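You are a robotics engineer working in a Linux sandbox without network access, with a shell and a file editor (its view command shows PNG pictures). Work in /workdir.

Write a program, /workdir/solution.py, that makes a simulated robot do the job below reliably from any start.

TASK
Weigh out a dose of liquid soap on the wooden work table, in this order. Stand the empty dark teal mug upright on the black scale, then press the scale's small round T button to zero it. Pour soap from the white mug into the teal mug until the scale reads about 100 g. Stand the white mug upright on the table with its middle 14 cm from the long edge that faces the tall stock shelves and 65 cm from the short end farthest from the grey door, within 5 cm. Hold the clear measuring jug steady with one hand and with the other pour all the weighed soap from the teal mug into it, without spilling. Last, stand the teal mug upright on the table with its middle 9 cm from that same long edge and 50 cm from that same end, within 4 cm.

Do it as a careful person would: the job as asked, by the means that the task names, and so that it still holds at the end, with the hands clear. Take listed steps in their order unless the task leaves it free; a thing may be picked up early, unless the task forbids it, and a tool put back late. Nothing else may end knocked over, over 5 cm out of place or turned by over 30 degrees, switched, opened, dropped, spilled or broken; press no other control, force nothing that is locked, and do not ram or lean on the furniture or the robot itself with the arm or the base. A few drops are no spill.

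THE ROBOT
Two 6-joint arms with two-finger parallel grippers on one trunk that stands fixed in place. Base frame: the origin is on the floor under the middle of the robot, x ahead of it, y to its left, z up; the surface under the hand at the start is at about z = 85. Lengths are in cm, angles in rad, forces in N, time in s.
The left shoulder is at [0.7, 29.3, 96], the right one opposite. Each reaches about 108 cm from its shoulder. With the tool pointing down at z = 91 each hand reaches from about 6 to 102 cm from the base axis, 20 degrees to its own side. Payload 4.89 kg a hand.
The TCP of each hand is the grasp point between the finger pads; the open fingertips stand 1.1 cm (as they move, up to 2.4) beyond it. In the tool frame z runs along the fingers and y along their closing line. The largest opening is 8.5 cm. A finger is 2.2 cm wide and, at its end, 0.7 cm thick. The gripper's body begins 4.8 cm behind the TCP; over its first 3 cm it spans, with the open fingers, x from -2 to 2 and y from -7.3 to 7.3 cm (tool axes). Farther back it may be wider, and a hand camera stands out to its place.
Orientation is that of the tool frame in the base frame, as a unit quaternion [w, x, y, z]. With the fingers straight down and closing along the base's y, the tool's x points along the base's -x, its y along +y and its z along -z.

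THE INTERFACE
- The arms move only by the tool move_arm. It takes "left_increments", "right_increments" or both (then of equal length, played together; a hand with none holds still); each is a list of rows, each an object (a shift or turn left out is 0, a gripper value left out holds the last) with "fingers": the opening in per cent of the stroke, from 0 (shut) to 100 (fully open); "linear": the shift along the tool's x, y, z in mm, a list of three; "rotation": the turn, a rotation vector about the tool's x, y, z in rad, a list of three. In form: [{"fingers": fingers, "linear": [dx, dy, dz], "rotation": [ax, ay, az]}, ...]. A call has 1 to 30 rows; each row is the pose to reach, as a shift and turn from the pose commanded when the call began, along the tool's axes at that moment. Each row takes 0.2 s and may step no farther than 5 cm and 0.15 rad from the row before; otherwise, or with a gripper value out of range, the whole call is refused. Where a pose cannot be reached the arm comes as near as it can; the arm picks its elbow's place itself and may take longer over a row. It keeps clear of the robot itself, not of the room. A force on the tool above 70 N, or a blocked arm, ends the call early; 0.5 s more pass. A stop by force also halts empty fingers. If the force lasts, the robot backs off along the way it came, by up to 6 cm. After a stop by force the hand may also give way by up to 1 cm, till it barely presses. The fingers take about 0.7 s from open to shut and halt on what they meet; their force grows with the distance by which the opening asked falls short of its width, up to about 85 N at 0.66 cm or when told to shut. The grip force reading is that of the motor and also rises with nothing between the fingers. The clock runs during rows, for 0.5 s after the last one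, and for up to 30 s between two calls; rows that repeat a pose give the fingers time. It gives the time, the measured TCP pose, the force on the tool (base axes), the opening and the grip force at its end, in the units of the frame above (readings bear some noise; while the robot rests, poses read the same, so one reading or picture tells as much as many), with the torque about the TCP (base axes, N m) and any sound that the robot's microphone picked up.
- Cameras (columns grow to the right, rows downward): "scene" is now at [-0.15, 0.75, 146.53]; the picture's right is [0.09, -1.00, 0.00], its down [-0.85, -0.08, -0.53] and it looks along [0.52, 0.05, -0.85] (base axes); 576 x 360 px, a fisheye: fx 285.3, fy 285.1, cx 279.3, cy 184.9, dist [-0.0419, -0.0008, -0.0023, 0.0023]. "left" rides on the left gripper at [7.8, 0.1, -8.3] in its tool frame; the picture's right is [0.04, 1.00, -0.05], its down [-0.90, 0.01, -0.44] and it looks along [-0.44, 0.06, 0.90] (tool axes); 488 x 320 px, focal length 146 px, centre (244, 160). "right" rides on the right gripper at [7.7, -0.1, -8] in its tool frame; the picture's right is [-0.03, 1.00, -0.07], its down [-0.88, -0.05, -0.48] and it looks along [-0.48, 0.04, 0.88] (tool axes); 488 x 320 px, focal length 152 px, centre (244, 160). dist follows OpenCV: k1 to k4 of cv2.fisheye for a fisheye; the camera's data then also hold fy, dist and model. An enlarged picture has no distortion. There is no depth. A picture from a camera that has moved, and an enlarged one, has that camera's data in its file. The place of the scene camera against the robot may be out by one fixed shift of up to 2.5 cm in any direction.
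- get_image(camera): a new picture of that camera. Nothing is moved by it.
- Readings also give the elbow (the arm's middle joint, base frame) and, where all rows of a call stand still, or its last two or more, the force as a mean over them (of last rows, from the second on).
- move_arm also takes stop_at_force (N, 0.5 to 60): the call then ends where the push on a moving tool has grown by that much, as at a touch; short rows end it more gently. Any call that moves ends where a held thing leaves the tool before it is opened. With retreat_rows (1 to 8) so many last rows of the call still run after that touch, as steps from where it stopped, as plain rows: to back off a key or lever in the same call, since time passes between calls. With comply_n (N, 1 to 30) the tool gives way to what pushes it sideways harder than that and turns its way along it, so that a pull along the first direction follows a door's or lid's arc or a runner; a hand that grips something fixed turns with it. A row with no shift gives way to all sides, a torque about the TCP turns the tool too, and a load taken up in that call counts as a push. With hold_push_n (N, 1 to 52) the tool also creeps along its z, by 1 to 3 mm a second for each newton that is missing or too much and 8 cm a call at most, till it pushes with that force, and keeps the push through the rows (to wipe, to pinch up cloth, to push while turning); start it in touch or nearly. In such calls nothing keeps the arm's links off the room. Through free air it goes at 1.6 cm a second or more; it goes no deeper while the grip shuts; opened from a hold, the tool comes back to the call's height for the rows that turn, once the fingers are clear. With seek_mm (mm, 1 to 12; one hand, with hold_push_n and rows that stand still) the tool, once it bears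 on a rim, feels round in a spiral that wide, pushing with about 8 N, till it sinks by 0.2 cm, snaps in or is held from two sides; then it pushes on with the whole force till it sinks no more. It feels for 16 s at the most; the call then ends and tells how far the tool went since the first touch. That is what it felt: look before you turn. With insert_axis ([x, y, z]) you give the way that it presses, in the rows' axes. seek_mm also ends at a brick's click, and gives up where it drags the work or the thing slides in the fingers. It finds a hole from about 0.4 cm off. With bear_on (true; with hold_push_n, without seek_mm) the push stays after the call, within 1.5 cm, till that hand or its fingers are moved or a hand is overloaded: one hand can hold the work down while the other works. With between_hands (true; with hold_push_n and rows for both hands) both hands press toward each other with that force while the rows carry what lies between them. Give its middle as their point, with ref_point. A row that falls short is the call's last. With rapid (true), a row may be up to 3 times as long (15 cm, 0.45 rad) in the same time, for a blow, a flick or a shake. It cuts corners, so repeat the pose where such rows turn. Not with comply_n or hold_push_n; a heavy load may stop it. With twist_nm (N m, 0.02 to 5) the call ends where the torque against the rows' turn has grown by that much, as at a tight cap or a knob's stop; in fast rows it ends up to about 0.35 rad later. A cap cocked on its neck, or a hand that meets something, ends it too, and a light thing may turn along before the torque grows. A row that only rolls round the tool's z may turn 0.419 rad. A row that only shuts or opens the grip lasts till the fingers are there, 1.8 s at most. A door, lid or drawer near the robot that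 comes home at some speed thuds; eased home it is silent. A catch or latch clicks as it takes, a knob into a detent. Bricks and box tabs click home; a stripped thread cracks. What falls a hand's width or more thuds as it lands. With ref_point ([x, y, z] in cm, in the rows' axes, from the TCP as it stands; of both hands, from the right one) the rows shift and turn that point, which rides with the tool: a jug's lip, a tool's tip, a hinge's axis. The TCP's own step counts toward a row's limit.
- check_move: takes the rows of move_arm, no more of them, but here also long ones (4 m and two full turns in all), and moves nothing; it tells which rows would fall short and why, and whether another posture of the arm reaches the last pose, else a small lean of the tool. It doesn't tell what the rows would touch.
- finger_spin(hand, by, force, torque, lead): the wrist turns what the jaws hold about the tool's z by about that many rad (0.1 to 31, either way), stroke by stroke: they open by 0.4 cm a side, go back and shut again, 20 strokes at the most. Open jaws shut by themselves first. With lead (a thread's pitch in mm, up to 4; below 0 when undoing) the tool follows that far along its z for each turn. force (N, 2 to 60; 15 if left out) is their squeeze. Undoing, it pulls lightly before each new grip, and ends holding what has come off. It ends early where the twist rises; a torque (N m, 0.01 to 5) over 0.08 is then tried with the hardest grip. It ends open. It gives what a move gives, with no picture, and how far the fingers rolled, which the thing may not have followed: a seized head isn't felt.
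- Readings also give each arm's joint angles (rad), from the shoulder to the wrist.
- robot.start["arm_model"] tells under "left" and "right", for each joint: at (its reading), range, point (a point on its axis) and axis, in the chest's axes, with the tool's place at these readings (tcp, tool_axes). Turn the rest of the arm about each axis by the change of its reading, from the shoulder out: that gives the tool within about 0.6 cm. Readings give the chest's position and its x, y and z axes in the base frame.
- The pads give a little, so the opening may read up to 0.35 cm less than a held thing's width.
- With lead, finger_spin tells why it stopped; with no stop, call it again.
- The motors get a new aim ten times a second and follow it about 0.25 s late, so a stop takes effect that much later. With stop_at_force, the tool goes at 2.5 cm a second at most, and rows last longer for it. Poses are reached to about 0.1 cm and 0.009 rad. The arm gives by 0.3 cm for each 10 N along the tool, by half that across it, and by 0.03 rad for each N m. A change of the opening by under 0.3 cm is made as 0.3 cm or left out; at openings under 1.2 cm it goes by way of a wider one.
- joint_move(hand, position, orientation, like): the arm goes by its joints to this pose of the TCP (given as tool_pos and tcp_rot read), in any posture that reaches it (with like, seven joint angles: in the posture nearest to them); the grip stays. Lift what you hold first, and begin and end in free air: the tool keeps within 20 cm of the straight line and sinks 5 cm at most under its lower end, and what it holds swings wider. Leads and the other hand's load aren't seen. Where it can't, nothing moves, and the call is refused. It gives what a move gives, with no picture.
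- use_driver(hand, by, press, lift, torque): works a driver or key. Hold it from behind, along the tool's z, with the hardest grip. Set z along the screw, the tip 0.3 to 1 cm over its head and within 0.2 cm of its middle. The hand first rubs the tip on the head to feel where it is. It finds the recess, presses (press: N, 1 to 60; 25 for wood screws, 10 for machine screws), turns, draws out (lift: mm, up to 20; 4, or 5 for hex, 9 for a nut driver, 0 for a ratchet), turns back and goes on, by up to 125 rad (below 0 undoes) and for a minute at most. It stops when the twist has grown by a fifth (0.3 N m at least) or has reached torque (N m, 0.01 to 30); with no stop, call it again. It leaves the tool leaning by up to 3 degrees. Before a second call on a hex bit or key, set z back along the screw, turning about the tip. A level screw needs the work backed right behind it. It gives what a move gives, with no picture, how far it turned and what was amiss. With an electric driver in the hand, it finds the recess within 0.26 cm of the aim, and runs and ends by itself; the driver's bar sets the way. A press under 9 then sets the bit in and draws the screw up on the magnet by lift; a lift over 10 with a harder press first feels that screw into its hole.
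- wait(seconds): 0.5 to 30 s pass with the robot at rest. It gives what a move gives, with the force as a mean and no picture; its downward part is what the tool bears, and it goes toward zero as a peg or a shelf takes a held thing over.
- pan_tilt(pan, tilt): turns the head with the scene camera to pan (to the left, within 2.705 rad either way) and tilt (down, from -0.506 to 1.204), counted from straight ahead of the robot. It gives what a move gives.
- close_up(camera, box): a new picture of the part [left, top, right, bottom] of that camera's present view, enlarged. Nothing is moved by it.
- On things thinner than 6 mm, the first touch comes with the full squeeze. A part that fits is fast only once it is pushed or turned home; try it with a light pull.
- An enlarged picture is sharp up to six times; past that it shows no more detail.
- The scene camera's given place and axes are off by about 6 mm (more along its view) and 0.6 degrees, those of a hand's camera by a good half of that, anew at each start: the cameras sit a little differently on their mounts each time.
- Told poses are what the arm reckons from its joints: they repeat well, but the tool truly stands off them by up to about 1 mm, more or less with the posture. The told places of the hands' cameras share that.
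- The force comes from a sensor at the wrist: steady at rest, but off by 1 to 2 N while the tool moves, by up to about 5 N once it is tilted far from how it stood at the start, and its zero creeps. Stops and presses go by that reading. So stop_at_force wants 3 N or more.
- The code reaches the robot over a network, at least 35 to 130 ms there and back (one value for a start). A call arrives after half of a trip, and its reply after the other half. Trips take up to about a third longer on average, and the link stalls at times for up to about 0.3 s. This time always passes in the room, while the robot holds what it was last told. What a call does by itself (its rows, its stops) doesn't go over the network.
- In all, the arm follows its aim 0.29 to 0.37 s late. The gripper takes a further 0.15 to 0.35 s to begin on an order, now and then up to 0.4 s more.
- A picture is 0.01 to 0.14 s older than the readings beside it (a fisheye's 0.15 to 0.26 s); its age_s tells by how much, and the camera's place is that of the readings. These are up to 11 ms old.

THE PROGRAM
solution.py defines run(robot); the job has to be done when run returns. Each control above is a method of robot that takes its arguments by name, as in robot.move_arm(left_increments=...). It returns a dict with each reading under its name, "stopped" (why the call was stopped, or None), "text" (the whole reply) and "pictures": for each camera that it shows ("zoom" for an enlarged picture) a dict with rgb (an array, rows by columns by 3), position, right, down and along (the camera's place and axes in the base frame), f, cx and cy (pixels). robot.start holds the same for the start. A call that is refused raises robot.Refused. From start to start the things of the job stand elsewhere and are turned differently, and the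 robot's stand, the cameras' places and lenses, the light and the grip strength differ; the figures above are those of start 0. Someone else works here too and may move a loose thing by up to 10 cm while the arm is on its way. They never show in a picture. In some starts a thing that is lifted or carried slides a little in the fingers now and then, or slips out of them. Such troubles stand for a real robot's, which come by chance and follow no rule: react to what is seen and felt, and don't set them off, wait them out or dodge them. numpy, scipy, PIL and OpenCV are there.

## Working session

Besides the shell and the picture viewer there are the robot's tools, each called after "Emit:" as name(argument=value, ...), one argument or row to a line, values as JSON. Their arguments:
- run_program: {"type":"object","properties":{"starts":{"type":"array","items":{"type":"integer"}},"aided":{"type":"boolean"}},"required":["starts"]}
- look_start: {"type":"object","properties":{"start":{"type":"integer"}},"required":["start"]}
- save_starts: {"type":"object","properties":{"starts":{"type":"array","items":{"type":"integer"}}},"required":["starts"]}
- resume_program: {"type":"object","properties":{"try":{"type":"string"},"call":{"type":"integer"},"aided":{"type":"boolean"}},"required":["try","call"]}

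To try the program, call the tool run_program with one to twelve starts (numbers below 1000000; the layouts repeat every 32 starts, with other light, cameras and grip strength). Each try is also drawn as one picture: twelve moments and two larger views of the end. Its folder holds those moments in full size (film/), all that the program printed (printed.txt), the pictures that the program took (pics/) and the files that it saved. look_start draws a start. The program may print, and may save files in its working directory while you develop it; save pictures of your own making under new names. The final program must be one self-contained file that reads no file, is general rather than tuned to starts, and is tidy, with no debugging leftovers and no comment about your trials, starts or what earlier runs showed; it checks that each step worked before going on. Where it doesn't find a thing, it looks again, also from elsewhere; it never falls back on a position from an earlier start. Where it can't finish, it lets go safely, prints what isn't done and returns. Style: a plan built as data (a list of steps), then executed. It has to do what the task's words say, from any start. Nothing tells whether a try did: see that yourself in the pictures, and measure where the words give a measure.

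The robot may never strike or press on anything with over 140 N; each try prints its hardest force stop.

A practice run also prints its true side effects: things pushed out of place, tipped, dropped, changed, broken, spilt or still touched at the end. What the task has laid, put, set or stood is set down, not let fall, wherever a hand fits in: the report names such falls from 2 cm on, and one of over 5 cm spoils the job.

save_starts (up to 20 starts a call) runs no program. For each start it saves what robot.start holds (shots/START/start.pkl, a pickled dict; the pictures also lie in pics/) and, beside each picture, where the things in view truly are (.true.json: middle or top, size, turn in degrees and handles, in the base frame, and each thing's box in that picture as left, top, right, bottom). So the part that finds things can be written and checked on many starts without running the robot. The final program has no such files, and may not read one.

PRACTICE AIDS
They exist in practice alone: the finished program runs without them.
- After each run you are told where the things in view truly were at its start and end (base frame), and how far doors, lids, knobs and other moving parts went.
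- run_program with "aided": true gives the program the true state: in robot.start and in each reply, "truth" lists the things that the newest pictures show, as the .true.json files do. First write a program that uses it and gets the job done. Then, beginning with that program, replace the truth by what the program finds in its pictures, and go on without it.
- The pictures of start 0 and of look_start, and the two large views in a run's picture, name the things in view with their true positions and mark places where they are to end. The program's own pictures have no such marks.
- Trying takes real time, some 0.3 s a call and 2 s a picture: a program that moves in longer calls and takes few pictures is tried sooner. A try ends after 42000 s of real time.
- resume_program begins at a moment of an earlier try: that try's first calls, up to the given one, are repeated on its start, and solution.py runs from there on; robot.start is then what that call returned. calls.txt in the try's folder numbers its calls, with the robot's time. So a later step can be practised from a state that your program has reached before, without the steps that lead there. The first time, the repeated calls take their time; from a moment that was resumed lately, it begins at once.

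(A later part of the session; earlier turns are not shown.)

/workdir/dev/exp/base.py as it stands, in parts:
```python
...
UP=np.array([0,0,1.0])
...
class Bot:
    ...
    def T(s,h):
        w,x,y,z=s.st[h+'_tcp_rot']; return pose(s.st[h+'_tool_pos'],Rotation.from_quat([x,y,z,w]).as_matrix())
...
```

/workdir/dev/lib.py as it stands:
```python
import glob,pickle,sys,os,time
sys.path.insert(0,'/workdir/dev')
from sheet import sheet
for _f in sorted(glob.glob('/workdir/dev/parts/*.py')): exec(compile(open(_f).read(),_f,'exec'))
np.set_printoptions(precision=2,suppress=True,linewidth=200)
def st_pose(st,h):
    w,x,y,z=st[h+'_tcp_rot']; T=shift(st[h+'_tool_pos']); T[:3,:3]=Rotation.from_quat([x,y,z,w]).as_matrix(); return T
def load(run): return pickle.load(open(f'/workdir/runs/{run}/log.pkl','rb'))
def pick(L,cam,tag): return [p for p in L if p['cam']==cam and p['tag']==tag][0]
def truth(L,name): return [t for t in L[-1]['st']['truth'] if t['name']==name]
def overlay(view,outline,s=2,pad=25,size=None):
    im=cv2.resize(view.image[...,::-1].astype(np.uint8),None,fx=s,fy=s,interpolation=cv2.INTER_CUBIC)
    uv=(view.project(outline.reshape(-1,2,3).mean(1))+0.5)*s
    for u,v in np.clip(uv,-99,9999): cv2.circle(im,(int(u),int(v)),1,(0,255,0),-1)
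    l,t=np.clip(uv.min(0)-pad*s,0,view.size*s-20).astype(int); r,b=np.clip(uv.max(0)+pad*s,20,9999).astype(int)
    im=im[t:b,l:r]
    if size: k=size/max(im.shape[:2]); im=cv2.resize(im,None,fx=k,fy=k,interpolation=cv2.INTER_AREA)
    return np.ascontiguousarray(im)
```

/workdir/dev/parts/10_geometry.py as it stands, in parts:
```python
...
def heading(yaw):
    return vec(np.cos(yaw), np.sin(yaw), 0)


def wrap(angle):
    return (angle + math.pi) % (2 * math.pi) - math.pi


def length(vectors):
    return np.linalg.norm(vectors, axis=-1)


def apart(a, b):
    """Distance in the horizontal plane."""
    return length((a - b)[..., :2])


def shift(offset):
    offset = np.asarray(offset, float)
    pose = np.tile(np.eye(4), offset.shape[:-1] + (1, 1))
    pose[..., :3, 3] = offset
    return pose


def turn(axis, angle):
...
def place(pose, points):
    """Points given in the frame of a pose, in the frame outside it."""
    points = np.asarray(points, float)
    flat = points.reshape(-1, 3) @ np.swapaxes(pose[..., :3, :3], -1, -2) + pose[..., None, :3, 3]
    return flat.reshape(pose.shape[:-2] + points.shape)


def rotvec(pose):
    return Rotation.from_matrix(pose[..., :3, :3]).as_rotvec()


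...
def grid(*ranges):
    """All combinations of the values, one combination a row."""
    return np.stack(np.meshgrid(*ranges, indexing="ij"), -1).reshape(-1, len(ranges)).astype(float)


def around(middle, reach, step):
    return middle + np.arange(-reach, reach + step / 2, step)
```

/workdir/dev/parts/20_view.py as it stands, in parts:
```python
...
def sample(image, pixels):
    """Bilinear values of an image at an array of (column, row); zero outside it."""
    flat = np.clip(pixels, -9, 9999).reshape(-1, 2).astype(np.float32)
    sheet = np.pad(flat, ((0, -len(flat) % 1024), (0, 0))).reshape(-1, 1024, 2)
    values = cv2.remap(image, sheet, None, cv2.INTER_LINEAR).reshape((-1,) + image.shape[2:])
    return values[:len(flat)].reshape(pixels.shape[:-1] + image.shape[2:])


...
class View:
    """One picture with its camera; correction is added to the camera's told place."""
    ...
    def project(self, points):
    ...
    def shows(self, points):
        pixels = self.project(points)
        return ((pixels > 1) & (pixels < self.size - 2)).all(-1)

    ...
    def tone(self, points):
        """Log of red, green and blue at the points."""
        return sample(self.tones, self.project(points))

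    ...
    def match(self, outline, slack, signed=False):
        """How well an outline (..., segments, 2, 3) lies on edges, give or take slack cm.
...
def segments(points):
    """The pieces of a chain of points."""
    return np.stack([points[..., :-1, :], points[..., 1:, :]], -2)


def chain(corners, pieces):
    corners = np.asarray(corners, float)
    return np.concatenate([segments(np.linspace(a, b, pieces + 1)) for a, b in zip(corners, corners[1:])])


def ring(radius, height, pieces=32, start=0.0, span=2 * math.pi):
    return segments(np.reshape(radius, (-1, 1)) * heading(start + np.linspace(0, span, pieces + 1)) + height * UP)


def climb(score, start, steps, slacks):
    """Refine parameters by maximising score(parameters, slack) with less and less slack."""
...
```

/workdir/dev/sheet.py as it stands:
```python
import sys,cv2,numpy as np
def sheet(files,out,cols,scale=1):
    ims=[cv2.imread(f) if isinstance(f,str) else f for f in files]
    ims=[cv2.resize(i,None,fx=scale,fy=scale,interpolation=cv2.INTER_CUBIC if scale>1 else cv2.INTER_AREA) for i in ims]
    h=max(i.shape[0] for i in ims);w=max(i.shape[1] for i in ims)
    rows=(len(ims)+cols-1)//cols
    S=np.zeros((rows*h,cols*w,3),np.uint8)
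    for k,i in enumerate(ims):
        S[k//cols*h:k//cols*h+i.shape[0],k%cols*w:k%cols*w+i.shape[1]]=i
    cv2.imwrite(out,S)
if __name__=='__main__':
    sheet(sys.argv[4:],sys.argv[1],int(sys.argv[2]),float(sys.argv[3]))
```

View /workdir/pics/a.png

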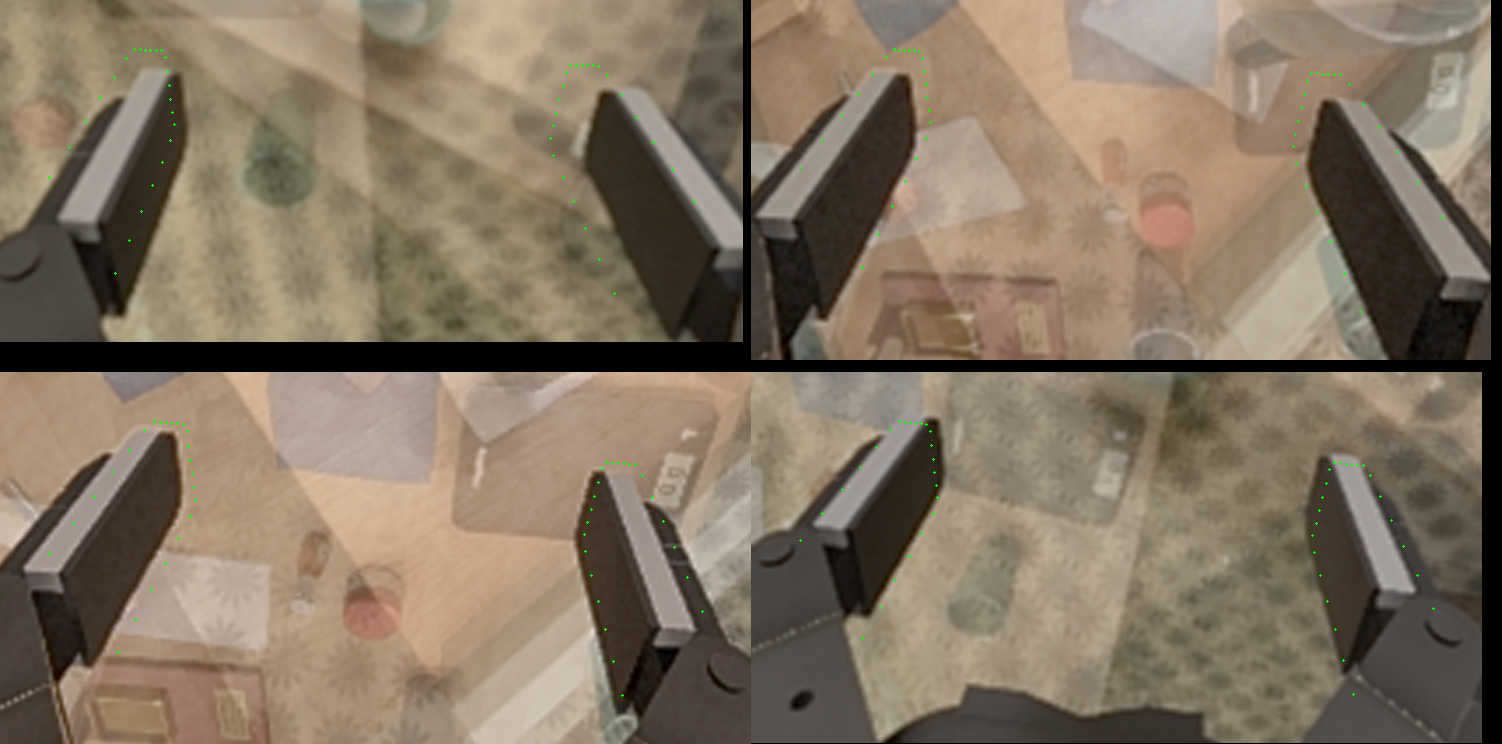

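```bash
cd /workdir; cat > dev/parts/30_find.py <<'E'
# ---------------------------------------------------------------- finding things

def mean_match(views, outline, slack, signed=False):
    return np.mean([view.match(outline, slack, signed) for view in views], 0)


def camera_correction(shots):
    """The error of a hand camera's told place (tool axes), from (view, tool pose) pairs of the open pads."""
    pad = chain([(-1.1, 4.25, -2.4), (-1.1, 4.25, 1.1), (1.1, 4.25, 1.1), (1.1, 4.25, -2.4)], 10)
    pads = np.concatenate([pad[:, ::-1], pad * [1, -1, 1]])

    def score(errors, slack):
        return np.mean([view.match(place(tool, pads - errors[..., None, None, :]), slack, True)
                        for view, tool in shots], 0)

    trials = grid(*[around(0, 1.35, 0.15)] * 3)
    return climb(score, trials[score(trials, 0.15).argmax()], [1, 1, 1], (0.12, 0.06))


def table_pose(x, y, z, yaw):
    """The table's frame: origin at its near corner on the shelves' side, x along the long edge."""
    return shift(vec(x, y, z)) @ turn("z", yaw)


def find_table(views):
    """The table's frame and the quality of the fit, from views that look down on its near end."""
    side, end = chain([(90, 0, 0), (1, 0, 0)], 60), chain([(0, -1, 0), (0, -55, 0)], 40)

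    def wooden(edge, inward, poses):
        points = edge.mean(1)
        contrast = [np.clip(view.tone(place(poses, points + inward)) - view.tone(place(poses, points - inward)),
                            -0.6, 0.6)[..., 0].mean(-1) for view in views]
        return np.mean(contrast, 0) + mean_match(views, place(poses, edge), 1.0, True)

    trials = grid([30], around(15, 30, 1), [TABLE_TOP], around(0, 15, 1) * DEG)
    _, y, z, yaw = trials[wooden(side, [0, -2, 0], table_pose(*trials.T)).argmax()]
    trials = np.array([(30 + run, y + run * math.tan(yaw), z, yaw) for run in around(3, 17, 0.5)])
    first = trials[wooden(end, [2, 0, 0], table_pose(*trials.T)).argmax()]
    both = np.concatenate([side, end])
    best, quality = climb(lambda p, slack: mean_match(views, place(table_pose(*p), both), slack, True),
                          first, [1, 1, 1, 0.02], (1.2, 0.6, 0.3))
    return table_pose(*best), quality


def rectangle(size, pieces, trim=0.0):
    """An anticlockwise outline about the origin, without the last trim cm of each side."""
    corners = np.array([(-1, -1, 0), (1, -1, 0), (1, 1, 0), (-1, 1, 0), (-1, -1, 0)]) * vec(*size, 0) / 2
    return np.concatenate([chain([a + np.sign(b - a) * trim, b - np.sign(b - a) * trim], pieces)
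                           for a, b in zip(corners, corners[1:])])


SCALE_OUTLINE = np.concatenate([rectangle(SCALE_SIZE, 12, 2.0)[:, ::-1], rectangle(DISPLAY_SIZE, 7, 0.2) + DISPLAY])


def fit_scale(views, guess, reach):
    """The scale's frame near a guess, and the quality of the fit."""
    def pose(p):
        return guess @ shift(vec(p[..., 0], p[..., 1], 0)) @ turn("z", p[..., 2])

    def score(p, slack):
        return mean_match(views, place(pose(p), SCALE_OUTLINE), slack, True)

    trials = grid(around(0, reach, 1), around(0, reach, 1), around(0, min(4 * reach, 40), 4) * DEG)
    best, quality = climb(score, trials[score(trials, 0.7).argmax()], [1, 1, 0.1], (0.6, 0.3, 0.12))
    return pose(best), quality


def table_spots(table, step, height, far=85):
    """Points at a height over the near part of the table."""
    return place(table, grid(np.arange(2, far, step), -np.arange(2, TABLE_WIDTH - 12, step), [height]))


def find_scale(views, table):
    spots = table_spots(table, 1.5, SCALE_HEIGHT)
    patch = grid(around(0, 7, 2), around(0, 8, 2), [0])
    darkness = sum(view.tone(spots[:, None] + patch).max(-1).mean(-1) + 9 * ~view.shows(spots[:, None] + patch).all(-1)
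                   for view in views)
    guess = table.copy()
    guess[:3, 3] = spots[darkness.argmin()]
    return fit_scale(views, guess, 7)


def cup_outline(pose, eye, rims, foot, height):
    """Rim, flanks and the visible foot of a tapered cup whose rim lies at pose, seen from eye."""
    local = place(np.linalg.inv(pose), eye)
    distance, slope = length(local[..., :2]), (rims[0] - foot) / height
    half = np.arccos(np.clip((rims[0] + slope * local[..., 2]) / (distance + 1e-9), -1, 0.999))[..., None]
    toward = np.arctan2(local[..., 1], local[..., 0])[..., None]
    depths = np.linspace(0.5, height - 0.3, 11)
    parts = [segments(heading(toward + side * half) * (rims[0] - slope * depths)[:, None] - depths[:, None] * UP)
             for side in (-1, 1)]
    parts.append(segments(foot * heading(toward + half * np.linspace(-1, 1, 7)) - height * UP))
    rings = np.concatenate([ring(radius, 0, 48 // len(rims)) for radius in rims])
    parts.append(np.broadcast_to(rings, pose.shape[:-2] + rings.shape))
    local = np.concatenate(parts, -3)
    return local @ np.swapaxes(pose[..., None, :3, :3], -1, -2) + pose[..., None, None, :3, 3]


def mug_outline(pose, eye):
    return cup_outline(pose, eye, (MUG_RIM, MUG_BORE), MUG_FOOT, MUG_HEIGHT)


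def mug_match(views, pose, slack):
    return np.mean([view.match(mug_outline(pose, view.eye), slack) for view in views], 0)


def wood_hue(view, table):
    spots = table_spots(table, 2, 0)
    spots = spots[view.shows(spots)]
    hues = view.hue(spots)
    warm = (hues.min(-1) > 0.05) & (view.tone(spots)[:, 0] > 4.5)
    return np.median(hues[warm], 0) if warm.any() else np.array([0.25, 0.25])


def mug_colour(view, name, rims, wood):
    """The share of a mug, upright at these places, that has the named mug's colour."""
    body = np.concatenate([ring(2.4, -depth, 8)[:, 0] for depth in (0, 2, 4, 6)])
    points = rims[..., None, :] + body
    red_green, green_blue = np.moveaxis(view.hue(points) - wood, -1, 0)
    if name == "teal":
        alike = (red_green < -0.5) & (green_blue > -0.45)
    else:
        alike = (red_green > -0.42) & (red_green < -0.06) & (green_blue > -0.48) & (green_blue < -0.06)
        alike &= view.tone(points)[..., 1] > 4.1
    return (alike & view.shows(points)).mean(-1)


def find_mug(views, name, table, spots):
    """The best of these places for an upright mug, refined, and the quality of the fit."""
    woods = [wood_hue(view, table) for view in views]

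    def colour(rims):
        return np.mean([mug_colour(view, name, rims, wood) for view, wood in zip(views, woods)], 0)

    spots = spots[np.argsort(-colour(spots))[:1200]]
    merit = mug_match(views, shift(spots), 0.5) * np.minimum(colour(spots), 0.7)
    found = []
    for _ in range(3):
        first = spots[merit.argmax()]
        merit[apart(spots, first) < 3] = -1
        flat, quality = climb(lambda p, slack: mug_match(views, shift(first + vec(*p, 0)), slack),
                              [0, 0], [1, 1], (0.5, 0.25))
        rim = first + vec(*flat, 0)
        found.append((rim, quality * min(colour(rim) / 0.6, 1)))
    return max(found, key=lambda item: item[1])


HANDLE_EDGE = [(6.2, 0, -1.0), (8.3, 0, -0.9), (9.2, 0, -2.0), (9.3, 0, -4.0), (9.1, 0, -7.0), (8.8, 0, -10.0)]


def jug_body(pose, eye):
    return cup_outline(pose, eye, (JUG_RIM,), JUG_FOOT, JUG_HEIGHT)


def jug_marks(pose, eye):
    """The outline of the rim with its spout and of the handle, which points along the pose's x."""
    angles = np.linspace(-math.pi, math.pi, 61)
    rim = ring(JUG_RIM + (JUG_SPOUT - JUG_RIM) * np.exp(-(angles / 0.3) ** 2), 0, 60)[:, :, :] * [-1, 1, 1]
    rim = segments(heading(angles + math.pi) * (JUG_RIM + (JUG_SPOUT - JUG_RIM) * np.exp(-(angles / 0.3) ** 2))[:, None])
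    spine = chain(HANDLE_EDGE, 3)
    along = spine[:, 1] - spine[:, 0]
    thin = np.cross(along / length(along)[:, None], [0, 1, 0]) * 0.6
    wide = np.array([0, 1.05, 0])
    normal = np.cross(along, place(np.linalg.inv(pose), eye)[..., None, :] - spine.mean(1))
    a, b = (normal * thin).sum(-1, keepdims=True), (normal * wide).sum(-1, keepdims=True)
    bulge = ((a * thin + b * wide) / (np.hypot(a, b) + 1e-9))[..., None, :]
    local = np.concatenate([np.broadcast_to(rim, pose.shape[:-2] + rim.shape), spine + bulge, spine - bulge], -3)
    return local @ np.swapaxes(pose[..., None, :3, :3], -1, -2) + pose[..., None, None, :3, 3]


def spot_jug(views, spots):
    merit = np.mean([view.match(jug_body(shift(spots), view.eye), 0.45) for view in views], 0)
    return spots[merit.argmax()]


def fit_jug(views, rim):
    """The jug's frame (at its rim, x toward the handle) near a place, and the quality of the fit."""
    def pose(p):
        return shift(rim + vec(p[..., 0], p[..., 1], 0)) @ turn("z", p[..., 2])

    def score(p, slack):
        return np.mean([view.match(jug_marks(pose(p), view.eye), slack)
                        + 0.4 * view.match(jug_body(pose(p), view.eye)[..., :26, :, :], slack) for view in views], 0) / 1.4

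    trials = grid(around(0, 1.2, 0.4), around(0, 1.2, 0.4), np.arange(-180, 180, 4) * DEG)
    best, quality = climb(score, trials[score(trials, 0.25).argmax()], [1, 1, 0.15], (0.25, 0.12))
    return pose(best), quality


E
cat > dev/t_find.py <<'E'
import sys; sys.path.insert(0,'dev')
from lib import *
ims=[]; OUT={}
for s in range(1,9):
    L=load(f'007_start{s}'); t0=time.time(); corr={}
    for h in HANDS:
        corr[h],q=camera_correction([(View(p),st_pose(p['st'],h)) for p in L if p['cam']==h and p['f']<200][:3]); print(s,h,corr[h],round(q,2),end=' ')
    V=lambda c,t:(lambda p:View(p,st_pose(p['st'],c)[:3,:3]@corr[c]))(pick(L,c,t))
    hv=[V('left','look'),V('right','lookA'),V('right','lookB'),V('left','lookB')]
    table,q=find_table(hv); t=truth(L,'work table')[0]
    print('table',place(np.linalg.inv(table),t['top']),round(wrap(rotvec(table)[2]-(t['yaw']-180)*DEG)/DEG,1),round(q,2))
    scale,q=find_scale([V('left','scale'),V('right','scale')],table); t=truth(L,'table scale')[0]
    print('  scale',scale[:3,3]-t['centre']-[0,0,.9],round(wrap(rotvec(scale)[2]-(t['yaw'])*DEG)/DEG,1),round(q,2),'btn',place(scale,BUTTON)-truth(L,'table scale tare button')[0]['handles'][0],end=' ')
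    sv=View(pick(L,'scene','scale')); sc=lambda e,sl:sv.match(place(scale,SCALE_OUTLINE)-e[...,None,None,:],sl,True)
    tr=grid(around(0,4,.5),around(0,4,.5),around(0,3,1.5)); cs,q=climb(sc,tr[sc(tr,.5).argmax()],[1,1,2],(.5,.25,.1)); print('scene',cs,round(q,2))
    S=lambda t:View(pick(L,'scene',t),cs)
    for n,t in zip(('teal','white'),truth(L,'tooth mug')):
        print('  ',n,end=' ')
        for vs in([S('table')],[S('mugs')],hv):
            m,q=find_mug(vs,n,table,table_spots(table,.8,MUG_HEIGHT)); print(m-t['centre']-[0,0,4.9],round(q,2),end=' ')
    t=truth(L,'measuring jug')[0]; c=t['centre']-1.35*heading(t['yaw']*DEG)
    r=spot_jug([S('table')],table_spots(table,.7,JUG_HEIGHT,50)); j,q=fit_jug([S('jug')],r)
    print('\n   jug',(r-c)[:2],(j[:3,3]-c)[:2],round(wrap(rotvec(j)[2]-t['yaw']*DEG)/DEG,1),round(q,2),'t',round(time.time()-t0,1))
    v=S('jug'); ims.append(overlay(v,np.concatenate([jug_marks(j,v.eye),jug_body(j,v.eye)[:26]]),1,20,400))
    OUT[s]=dict(corr=corr,cs=cs,table=table,scale=scale,jug=j)
sheet(ims,'pics/a.png',4); pickle.dump(OUT,open('dev/survey.pkl','wb'))
E
python3 - <<'E'
import re
p='/workdir/dev/parts/30_find.py'; s=open(p).read()
s=s.replace("    guess = table.copy()\n","    guess = table @ turn(\"z\", math.pi)\n")
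s=s.replace("    rim = ring(JUG_RIM + (JUG_SPOUT - JUG_RIM) * np.exp(-(angles / 0.3) ** 2), 0, 60)[:, :, :] * [-1, 1, 1]\n","")
open(p,'w').write(s)
E
python3 dev/t_find.py
```

```text
1 left [ 0.06 -1.32 -1.8 ] 0.25 1 right [0.17 0.5  0.95] 0.27 table [ 92.92 -16.11  -4.92] 0.0 0.45
  scale [-0.68 -6.7   4.92] 0.8 0.25 btn [-0.75 -6.68  4.82] scene [-0.65 -5.4   5.07] 0.51
   teal [-0.91 -6.75  4.92] 0.69 [-0.88 -6.74  4.92] 0.53 [0.73 2.8  4.92] 0.14    white [-0.93 -6.71  4.92] 0.42 [-0.8  -6.69  4.92] 0.44 [ -5.74 -27.48   4.92] 0.13 
   jug [-1.04 -6.75] [-0.86 -6.84] 1.9 0.38 t 3.9
2 left [-1.29 -1.34  0.47] 0.23 2 right [-1.27 -1.17 -0.32] 0.22 table [ 96.65 -15.86   1.25] -0.3 0.54
  scale [-0.19  1.2  -1.25] 4.4 0.3 btn [-0.92  0.81 -1.35] scene [ 2.54  2.89 -2.44] 0.29
   teal [ 1.12  1.02 -1.35] 0.69 [ 1.1   1.04 -1.35] 0.52 [-0.14  1.38 -1.35] 0.54    white [ 0.5   1.59 -1.35] 0.48 [ 0.61  1.65 -1.35] 0.4 [-0.08  0.77 -1.35] 0.43 
   jug [1.47 1.21] [1.59 1.41] -0.4 0.35 t 3.7
3 left [-1.02  0.62 -0.78] 0.21 3 right [0.01 1.03 0.19] 0.2 table [ 96.46 -15.81   0.26] 0.6 0.57
  scale [ 0.95  0.96 -0.26] -0.6 0.38 btn [ 0.91  1.07 -0.26] scene [ 4.97  2.34 -3.59] 0.32
   teal [ 0.05  1.72 -0.26] 0.61 [ 0.14  1.64 -0.26] 0.47 [-0.3   0.31 -0.26] 0.39    white [-0.81  2.01 -0.26] 0.33 [-0.68  2.01 -0.26] 0.3 [-0.56  0.14 -0.26] 0.26 
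   jug [1.9  1.23] [1.78 1.85] -55.5 0.17 t 3.8
4 left [-0.52 -0.81 -0.41] 0.21 4 right [-0.24  0.96 -1.19] 0.2 table [ 95.68 -15.06   1.58] -0.3 0.61
  scale [ 0.78  0.59 -1.58] 0.4 0.48 btn [ 0.78  0.68 -1.58] scene [-0.3   2.14 -0.99] 0.53
   teal [ 1.13  0.36 -1.58] 0.68 [ 1.14  0.43 -1.58] 0.5 [ 1.21  0.37 -1.58] 0.52    white [ 0.78  0.01 -1.58] 0.41 [ 1.07  0.11 -1.58] 0.38 [ 1.58 -0.8  -1.58] 0.37 
   jug [1.05 0.2 ] [0.57 0.59] -0.8 0.39 t 3.8
5 left [-1.08 -1.02 -0.81] 0.25 5 right [-0.8   1.16 -0.16] 0.2 table [ 96.11 -15.86   2.46] -0.0 0.53
  scale [ 0.34  0.82 -2.46] -5.8 0.3 btn [ 1.17  1.6  -2.56] scene [ 4.07  0.77 -3.39] 0.3
   teal [-0.07  1.   -2.46] 0.67 [-0.01  1.05 -2.46] 0.52 [ 1.69  0.6  -2.46] 0.53    white [-0.14  1.9  -2.46] 0.28 [ 0.13  1.92 -2.46] 0.22 [ 2.05 -0.31 -2.46] 0.41 
   jug [1.86 0.25] [1.66 0.6 ] 0.7 0.29 t 4.0
6 left [ 0.17 -0.71  0.05] 0.24 6 right [0.1  0.85 0.65] 0.22 table [ 94.22 -14.32   0.69] -0.0 0.64
  scale [ 0.4  -0.18 -0.69] -3.3 0.37 btn [ 0.92  0.32 -0.69] scene [ 1.91  0.66 -2.44] 0.41
   teal [-0.46 -0.55 -0.69] 0.61 [-0.25 -0.48 -0.69] 0.51 [ 1.02 -0.1  -0.69] 0.58    white [-0.83  0.43 -0.69] 0.34 [-0.72  0.22 -0.69] 0.29 [ 0.96 -0.34 -0.69] 0.46 
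   jug [  3.7  -24.47] [  1.75 -22.22] 156.7 0.03 t 3.7
7 left [-0.83 -0.61 -0.9 ] 0.24 7 right [ 0.3  -0.63  1.07] 0.21 table [ 95.18 -15.98   0.84] -0.3 0.63
  scale [-0.18  1.74 -0.84] -1.9 0.31 btn [ 0.01  2.02 -0.94] scene [ 2.74  2.43 -2.62] 0.34
   teal [-1.37  1.12 -0.94] 0.59 [-1.13  1.21 -0.94] 0.48 [ 0.31  1.52 -0.94] 0.42    white [-2.18  2.06 -0.94] 0.29 [-1.9   2.01 -0.94] 0.24 [ 0.36  1.16 -0.94] 0.39 
   jug [1.17 2.54] [1.45 2.24] -4.7 0.23 t 3.8
8 left [ 0.41 -0.83 -0.72] 0.23 8 right [-0.87  1.25 -0.57] 0.18 table [ 94.79 -14.09   0.86] -0.6 0.68
  scale [ 0.52 -0.35 -0.86] -3.6 0.39 btn [ 1.14 -0.03 -0.86] scene [ 4.11  1.33 -2.83] 0.39
   teal [ 0.64 -0.34 -0.86] 0.7 [ 0.53 -0.32 -0.86] 0.53 [ 1.07 -0.85 -0.86] 0.66    white [ 0.6  -0.01 -0.86] 0.35 [ 0.71  0.02 -0.86] 0.27 [ 1.29 -1.38 -0.86] 0.29 
   jug [ 1.48 -0.71] [ 1.27 -0.61] 1.7 0.32 t 3.8
```

```bash
cd /workdir; sed -i 's/pads = np.concatenate(\[pad\[:, ::-1\], pad \* \[1, -1, 1\]\])/pads = np.concatenate([pad, pad[:, ::-1] * [1, -1, 1]])/' dev/parts/30_find.py; python3 dev/t_find.py
```

```text
1 left [-0.41  0.21  0.22] 0.63 1 right [-0.32 -0.35  0.24] 0.64 table [ 95.26 -14.56   0.52] 0.1 0.67
  scale [-0.36  0.22 -0.52] -0.1 0.38 btn [-0.29  0.32 -0.62] scene [-0.02  1.53 -0.47] 0.51
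   teal [-0.39  0.16 -0.52] 0.68 [-0.38  0.17 -0.52] 0.53 [-0.12  0.04 -0.52] 0.69    white [-0.47  0.22 -0.52] 0.51 [-0.3   0.24 -0.52] 0.44 [ 0.19 -0.12 -0.52] 0.49 
   jug [-0.48  0.05] [-0.3   0.07] 1.8 0.38 t 3.8
2 left [-0.18 -0.47  0.67] 0.66 2 right [-0.23 -0.33 -0.08] 0.69 table [ 94.75 -14.78   0.04] -0.4 0.63
  scale [-0.2   0.43 -0.04] -1.1 0.5 btn [-0.14  0.64 -0.14] scene [ 3.97  2.91 -3.91] 0.33
   teal [-1.43  0.11 -0.14] 0.6 [-1.34  0.11 -0.14] 0.45 [-0.04  0.19 -0.14] 0.62    white [-2.26  2.27 -0.14] 0.44 [-2.13  2.35 -0.14] 0.35 [ 0.01  0.2  -0.14] 0.48 
   jug [ 6.56 -9.84] [  6.39 -10.41] 36.7 0.21 t 3.9
3 left [-0.27 -0.19  0.51] 0.62 3 right [-0.38  0.15  0.29] 0.7 table [ 94.49 -15.27  -0.08] 0.4 0.67
  scale [-0.15  0.79  0.08] -1.3 0.58 btn [-0.07  0.96  0.08] scene [ 4.14  2.19 -3.51] 0.33
   teal [-1.12  1.6   0.08] 0.6 [-1.07  1.53  0.08] 0.46 [0.17 0.55 0.08] 0.66    white [-2.05  1.95  0.08] 0.33 [-1.91  1.94  0.08] 0.31 [0.04 0.31 0.08] 0.46 
   jug [  4.43 -12.41] [  4.32 -12.71] 42.9 0.13 t 3.8
4 left [0.05 0.26 0.22] 0.63 4 right [-0.28 -0.23  0.09] 0.66 table [ 95.08 -14.31   0.47] -0.3 0.66
  scale [-0.06  0.13 -0.47] 0.4 0.49 btn [-0.08  0.21 -0.47] scene [-1.11  1.66  0.08] 0.53
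   teal [ 0.27 -0.11 -0.47] 0.68 [ 0.27 -0.05 -0.47] 0.5 [ 0.05 -0.15 -0.47] 0.55    white [-0.1  -0.42 -0.47] 0.41 [ 0.18 -0.34 -0.47] 0.34 [ 0.05 -0.16 -0.47] 0.4 
   jug [-0.44  0.23] [-0.27  0.11] -0.7 0.4 t 3.7
5 left [-0.29 -0.03  0.28] 0.72 5 right [-0.29 -0.01  0.86] 0.67 table [ 95.12 -14.57   0.78] -0.1 0.65
  scale [-0.14  0.08 -0.78] -1.1 0.41 btn [ 0.01  0.35 -0.88] scene [ 1.26 -0.51 -0.12] 0.47
   teal [-0.28  0.2  -0.78] 0.71 [-0.25  0.26 -0.78] 0.54 [ 0.17 -0.19 -0.78] 0.63    white [-0.17  0.53 -0.78] 0.29 [ 0.06  0.55 -0.78] 0.23 [ 0.21 -0.18 -0.78] 0.48 
   jug [ 0.08 -0.37] [ 0.3  -0.22] 1.2 0.41 t 3.7
6 left [-0.3   0.17  0.16] 0.66 6 right [-0.26  0.06  0.09] 0.65 table [ 95.05 -14.25   0.69] 0.0 0.62
  scale [-0.34 -0.1  -0.69] -1.5 0.38 btn [-0.1   0.24 -0.69] scene [ 3.41  1.11 -4.25] 0.34
   teal [-1.96 -0.38 -0.69] 0.54 [-1.6  -0.34 -0.69] 0.44 [ 0.01 -0.1  -0.69] 0.58    white [-2.23  1.17 -0.69] 0.33 [-2.12  0.93 -0.69] 0.24 [-0.01 -0.22 -0.69] 0.48 
   jug [ 35.07 -42.05] [ 33.87 -43.25] -105.0 0.0 t 3.9
7 left [0.04 0.25 0.1 ] 0.72 7 right [-0.21  0.22  0.26] 0.62 table [ 95.01 -14.49   0.4 ] -0.4 0.63
  scale [-0.16  0.3  -0.4 ] -1.9 0.38 btn [ 0.02  0.58 -0.5 ] scene [ 2.68  0.96 -2.11] 0.34
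   teal [-1.31 -0.31 -0.5 ] 0.59 [-1.07 -0.21 -0.5 ] 0.49 [ 0.13  0.05 -0.5 ] 0.45    white [-2.13  0.61 -0.5 ] 0.29 [-1.83  0.55 -0.5 ] 0.24 [ 0.06 -0.17 -0.5 ] 0.44 
   jug [1.39 1.14] [1.44 0.81] -4.6 0.23 t 3.8
8 left [-0.09  0.06 -0.47] 0.66 8 right [-0.47 -0.1   0.53] 0.66 table [ 94.93 -14.38   0.24] -0.5 0.69
  scale [-0.39  0.03 -0.24] -1.8 0.49 btn [-0.07  0.24 -0.24] scene [ 2.39  1.74 -1.67] 0.4
   teal [-0.27 -0.01 -0.24] 0.72 [-0.36  0.02 -0.24] 0.54 [-0.07 -0.09 -0.24] 0.66    white [-0.23  0.1  -0.24] 0.35 [-0.07  0.12 -0.24] 0.27 [-0.19 -0.11 -0.24] 0.28 
   jug [-0.05 -0.42] [-0.   -0.12] 1.7 0.34 t 3.8
```

View /workdir/pics/a.png

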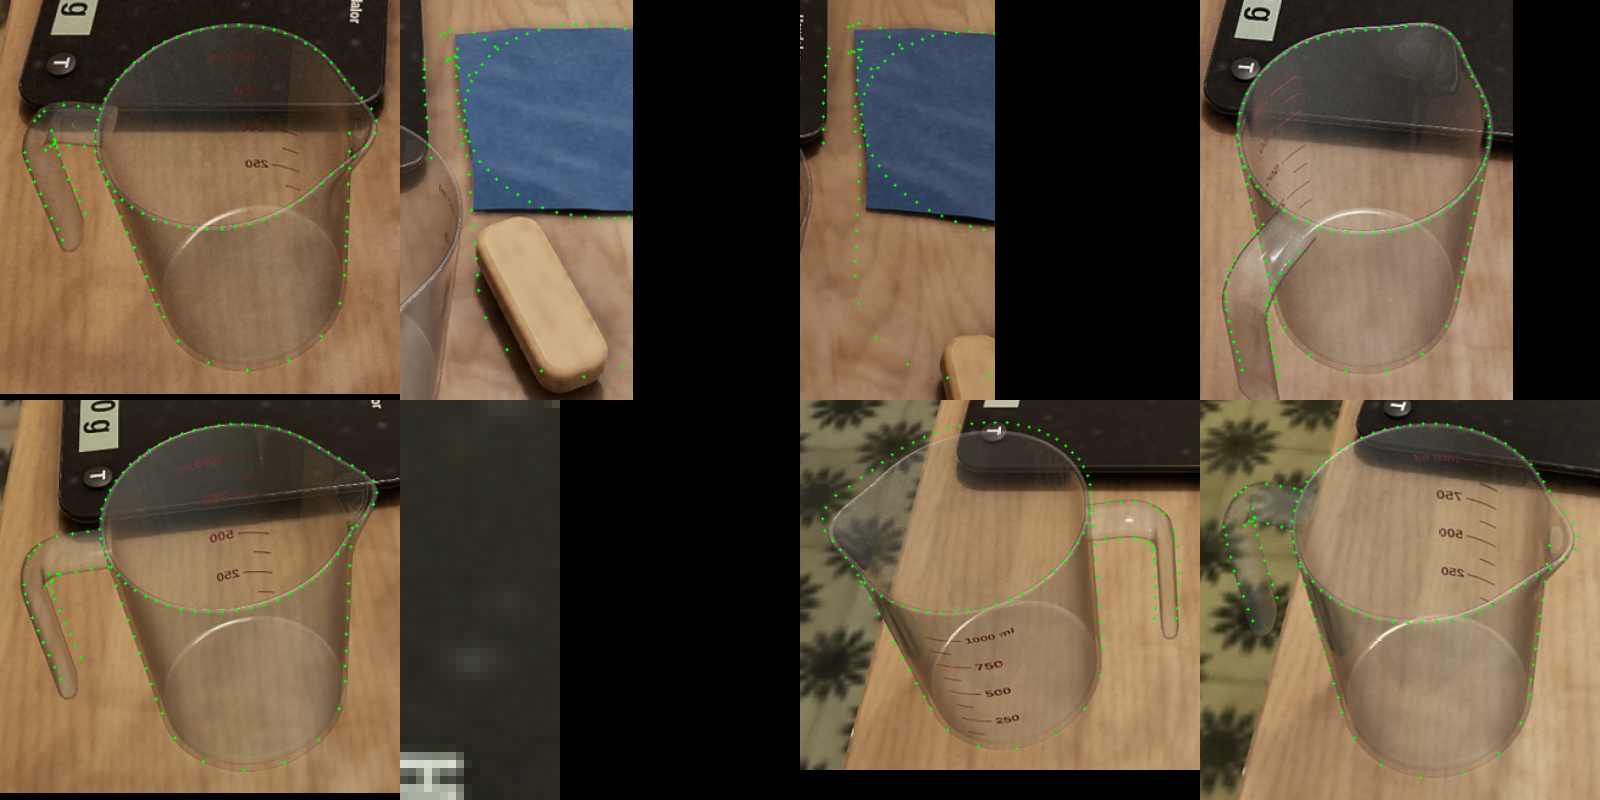

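```bash
cd /workdir; sed -i 's/pad = chain(\[(-1.1, 4.25, -2.4), (-1.1, 4.25, 1.1), (1.1, 4.25, 1.1), (1.1, 4.25, -2.4)\], 10)/pad = chain([(-1.1, 4.38, -2.4), (-1.1, 4.38, 1.1), (1.1, 4.38, 1.1), (1.1, 4.38, -2.4)], 10)/' dev/parts/30_find.py; cat > /tmp/t.py <<'E'
import sys; sys.path.insert(0,'dev')
from lib import *
ims=[]; acc={}
for s in range(1,9):
    L=load(f'007_start{s}'); t=truth(L,'table scale')[0]; T=shift(t['centre']+0.9*UP)@turn('z',t['yaw']*DEG)
    print(place(np.linalg.inv(T),truth(L,'table scale tare button')[0]['handles'][0]),end=' ')
    for c in('scene','left','right'):
        p=pick(L,c,'scale'); e=0
        if c!='scene': e=st_pose(p['st'],c)[:3,:3]@camera_correction([(View(p),st_pose(p['st'],c)) for p in L if p['cam']==c and p['f']<200][:3])[0]
        v=View(p,e); o=rectangle(DISPLAY_SIZE,7,.2)+DISPLAY
        sc=lambda q,sl:v.match(place(T@shift(vec(q[...,0],q[...,1],0)),o),sl,True); tr=grid(around(0,3,.25),around(0,3,.25)); b,_=climb(sc,tr[sc(tr,.25).argmax()],[1,1],(.2,.1))
        print(c,b,end=' ')
        X,Y=np.meshgrid(np.arange(-10,10,.04),np.arange(13,-13,-.04)); im=sample(v.image,v.project(place(T@shift(vec(*b,0)),vec(X,Y,0))))
        acc.setdefault(c,[]).append(im)
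    print()
for c in acc:
    im=np.ascontiguousarray((255*(np.median(acc[c],0)/255)**.6)[...,::-1].astype(np.uint8))
    g=im[...,2].astype(float); gx=np.gradient(g[200:400].mean(0)); gy=np.gradient(g[:,80:140].mean(1)); 
    print(c,'x',gx.argmin()*.04-10,gx.argmax()*.04-10,'y',13-gy.argmin()*.04,13-gy.argmax()*.04)
    for x in range(0,500,25):
        for y in range(0,650,25): im[y,x]=(0,255,0)
    ims.append(im)
sheet(ims,'pics/a.png',3)
E
python3 /tmp/t.py
```

```text
[ 5.6 -8.6  0.3] scene [0.28 1.27] left [ 0.17 -0.05] right [0.42 0.13] 
[ 5.46 -8.6   0.3 ] scene [-0.23  1.14] left [-0.12 -0.1 ] right [-0.12 -0.86] 
[ 5.42 -8.64  0.2 ] scene [-0.06  0.88] left [-0.23 -0.23] right [-0.21 -1.24] 
[ 5.59 -8.58  0.2 ] scene [-0.63  1.43] left [-0.05  0.24] right [ 0.34 -0.02] 
[ 5.56 -8.56  0.3 ] scene [ 1.83 -0.68] left [ 0.06 -0.06] right [0.15 0.51] 
[ 5.55 -8.5   0.2 ] scene [-0.85  0.47] left [-0.01  0.19] right [0.3 0.2] 
[ 5.45 -8.6   0.3 ] scene [0.38 0.06] left [-0.15  0.07] right [-0.18 -0.32] 
[ 5.54 -8.6   0.2 ] scene [0.62 1.75] left [-0.12  0.28] right [ 0.11 -0.29] 
scene x -8.2 8.32 y 10.96 -10.8
left x -8.4 9.120000000000001 y 10.92 -11.719999999999999
right x -8.36 9.32 y -11.600000000000001 -10.64
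```

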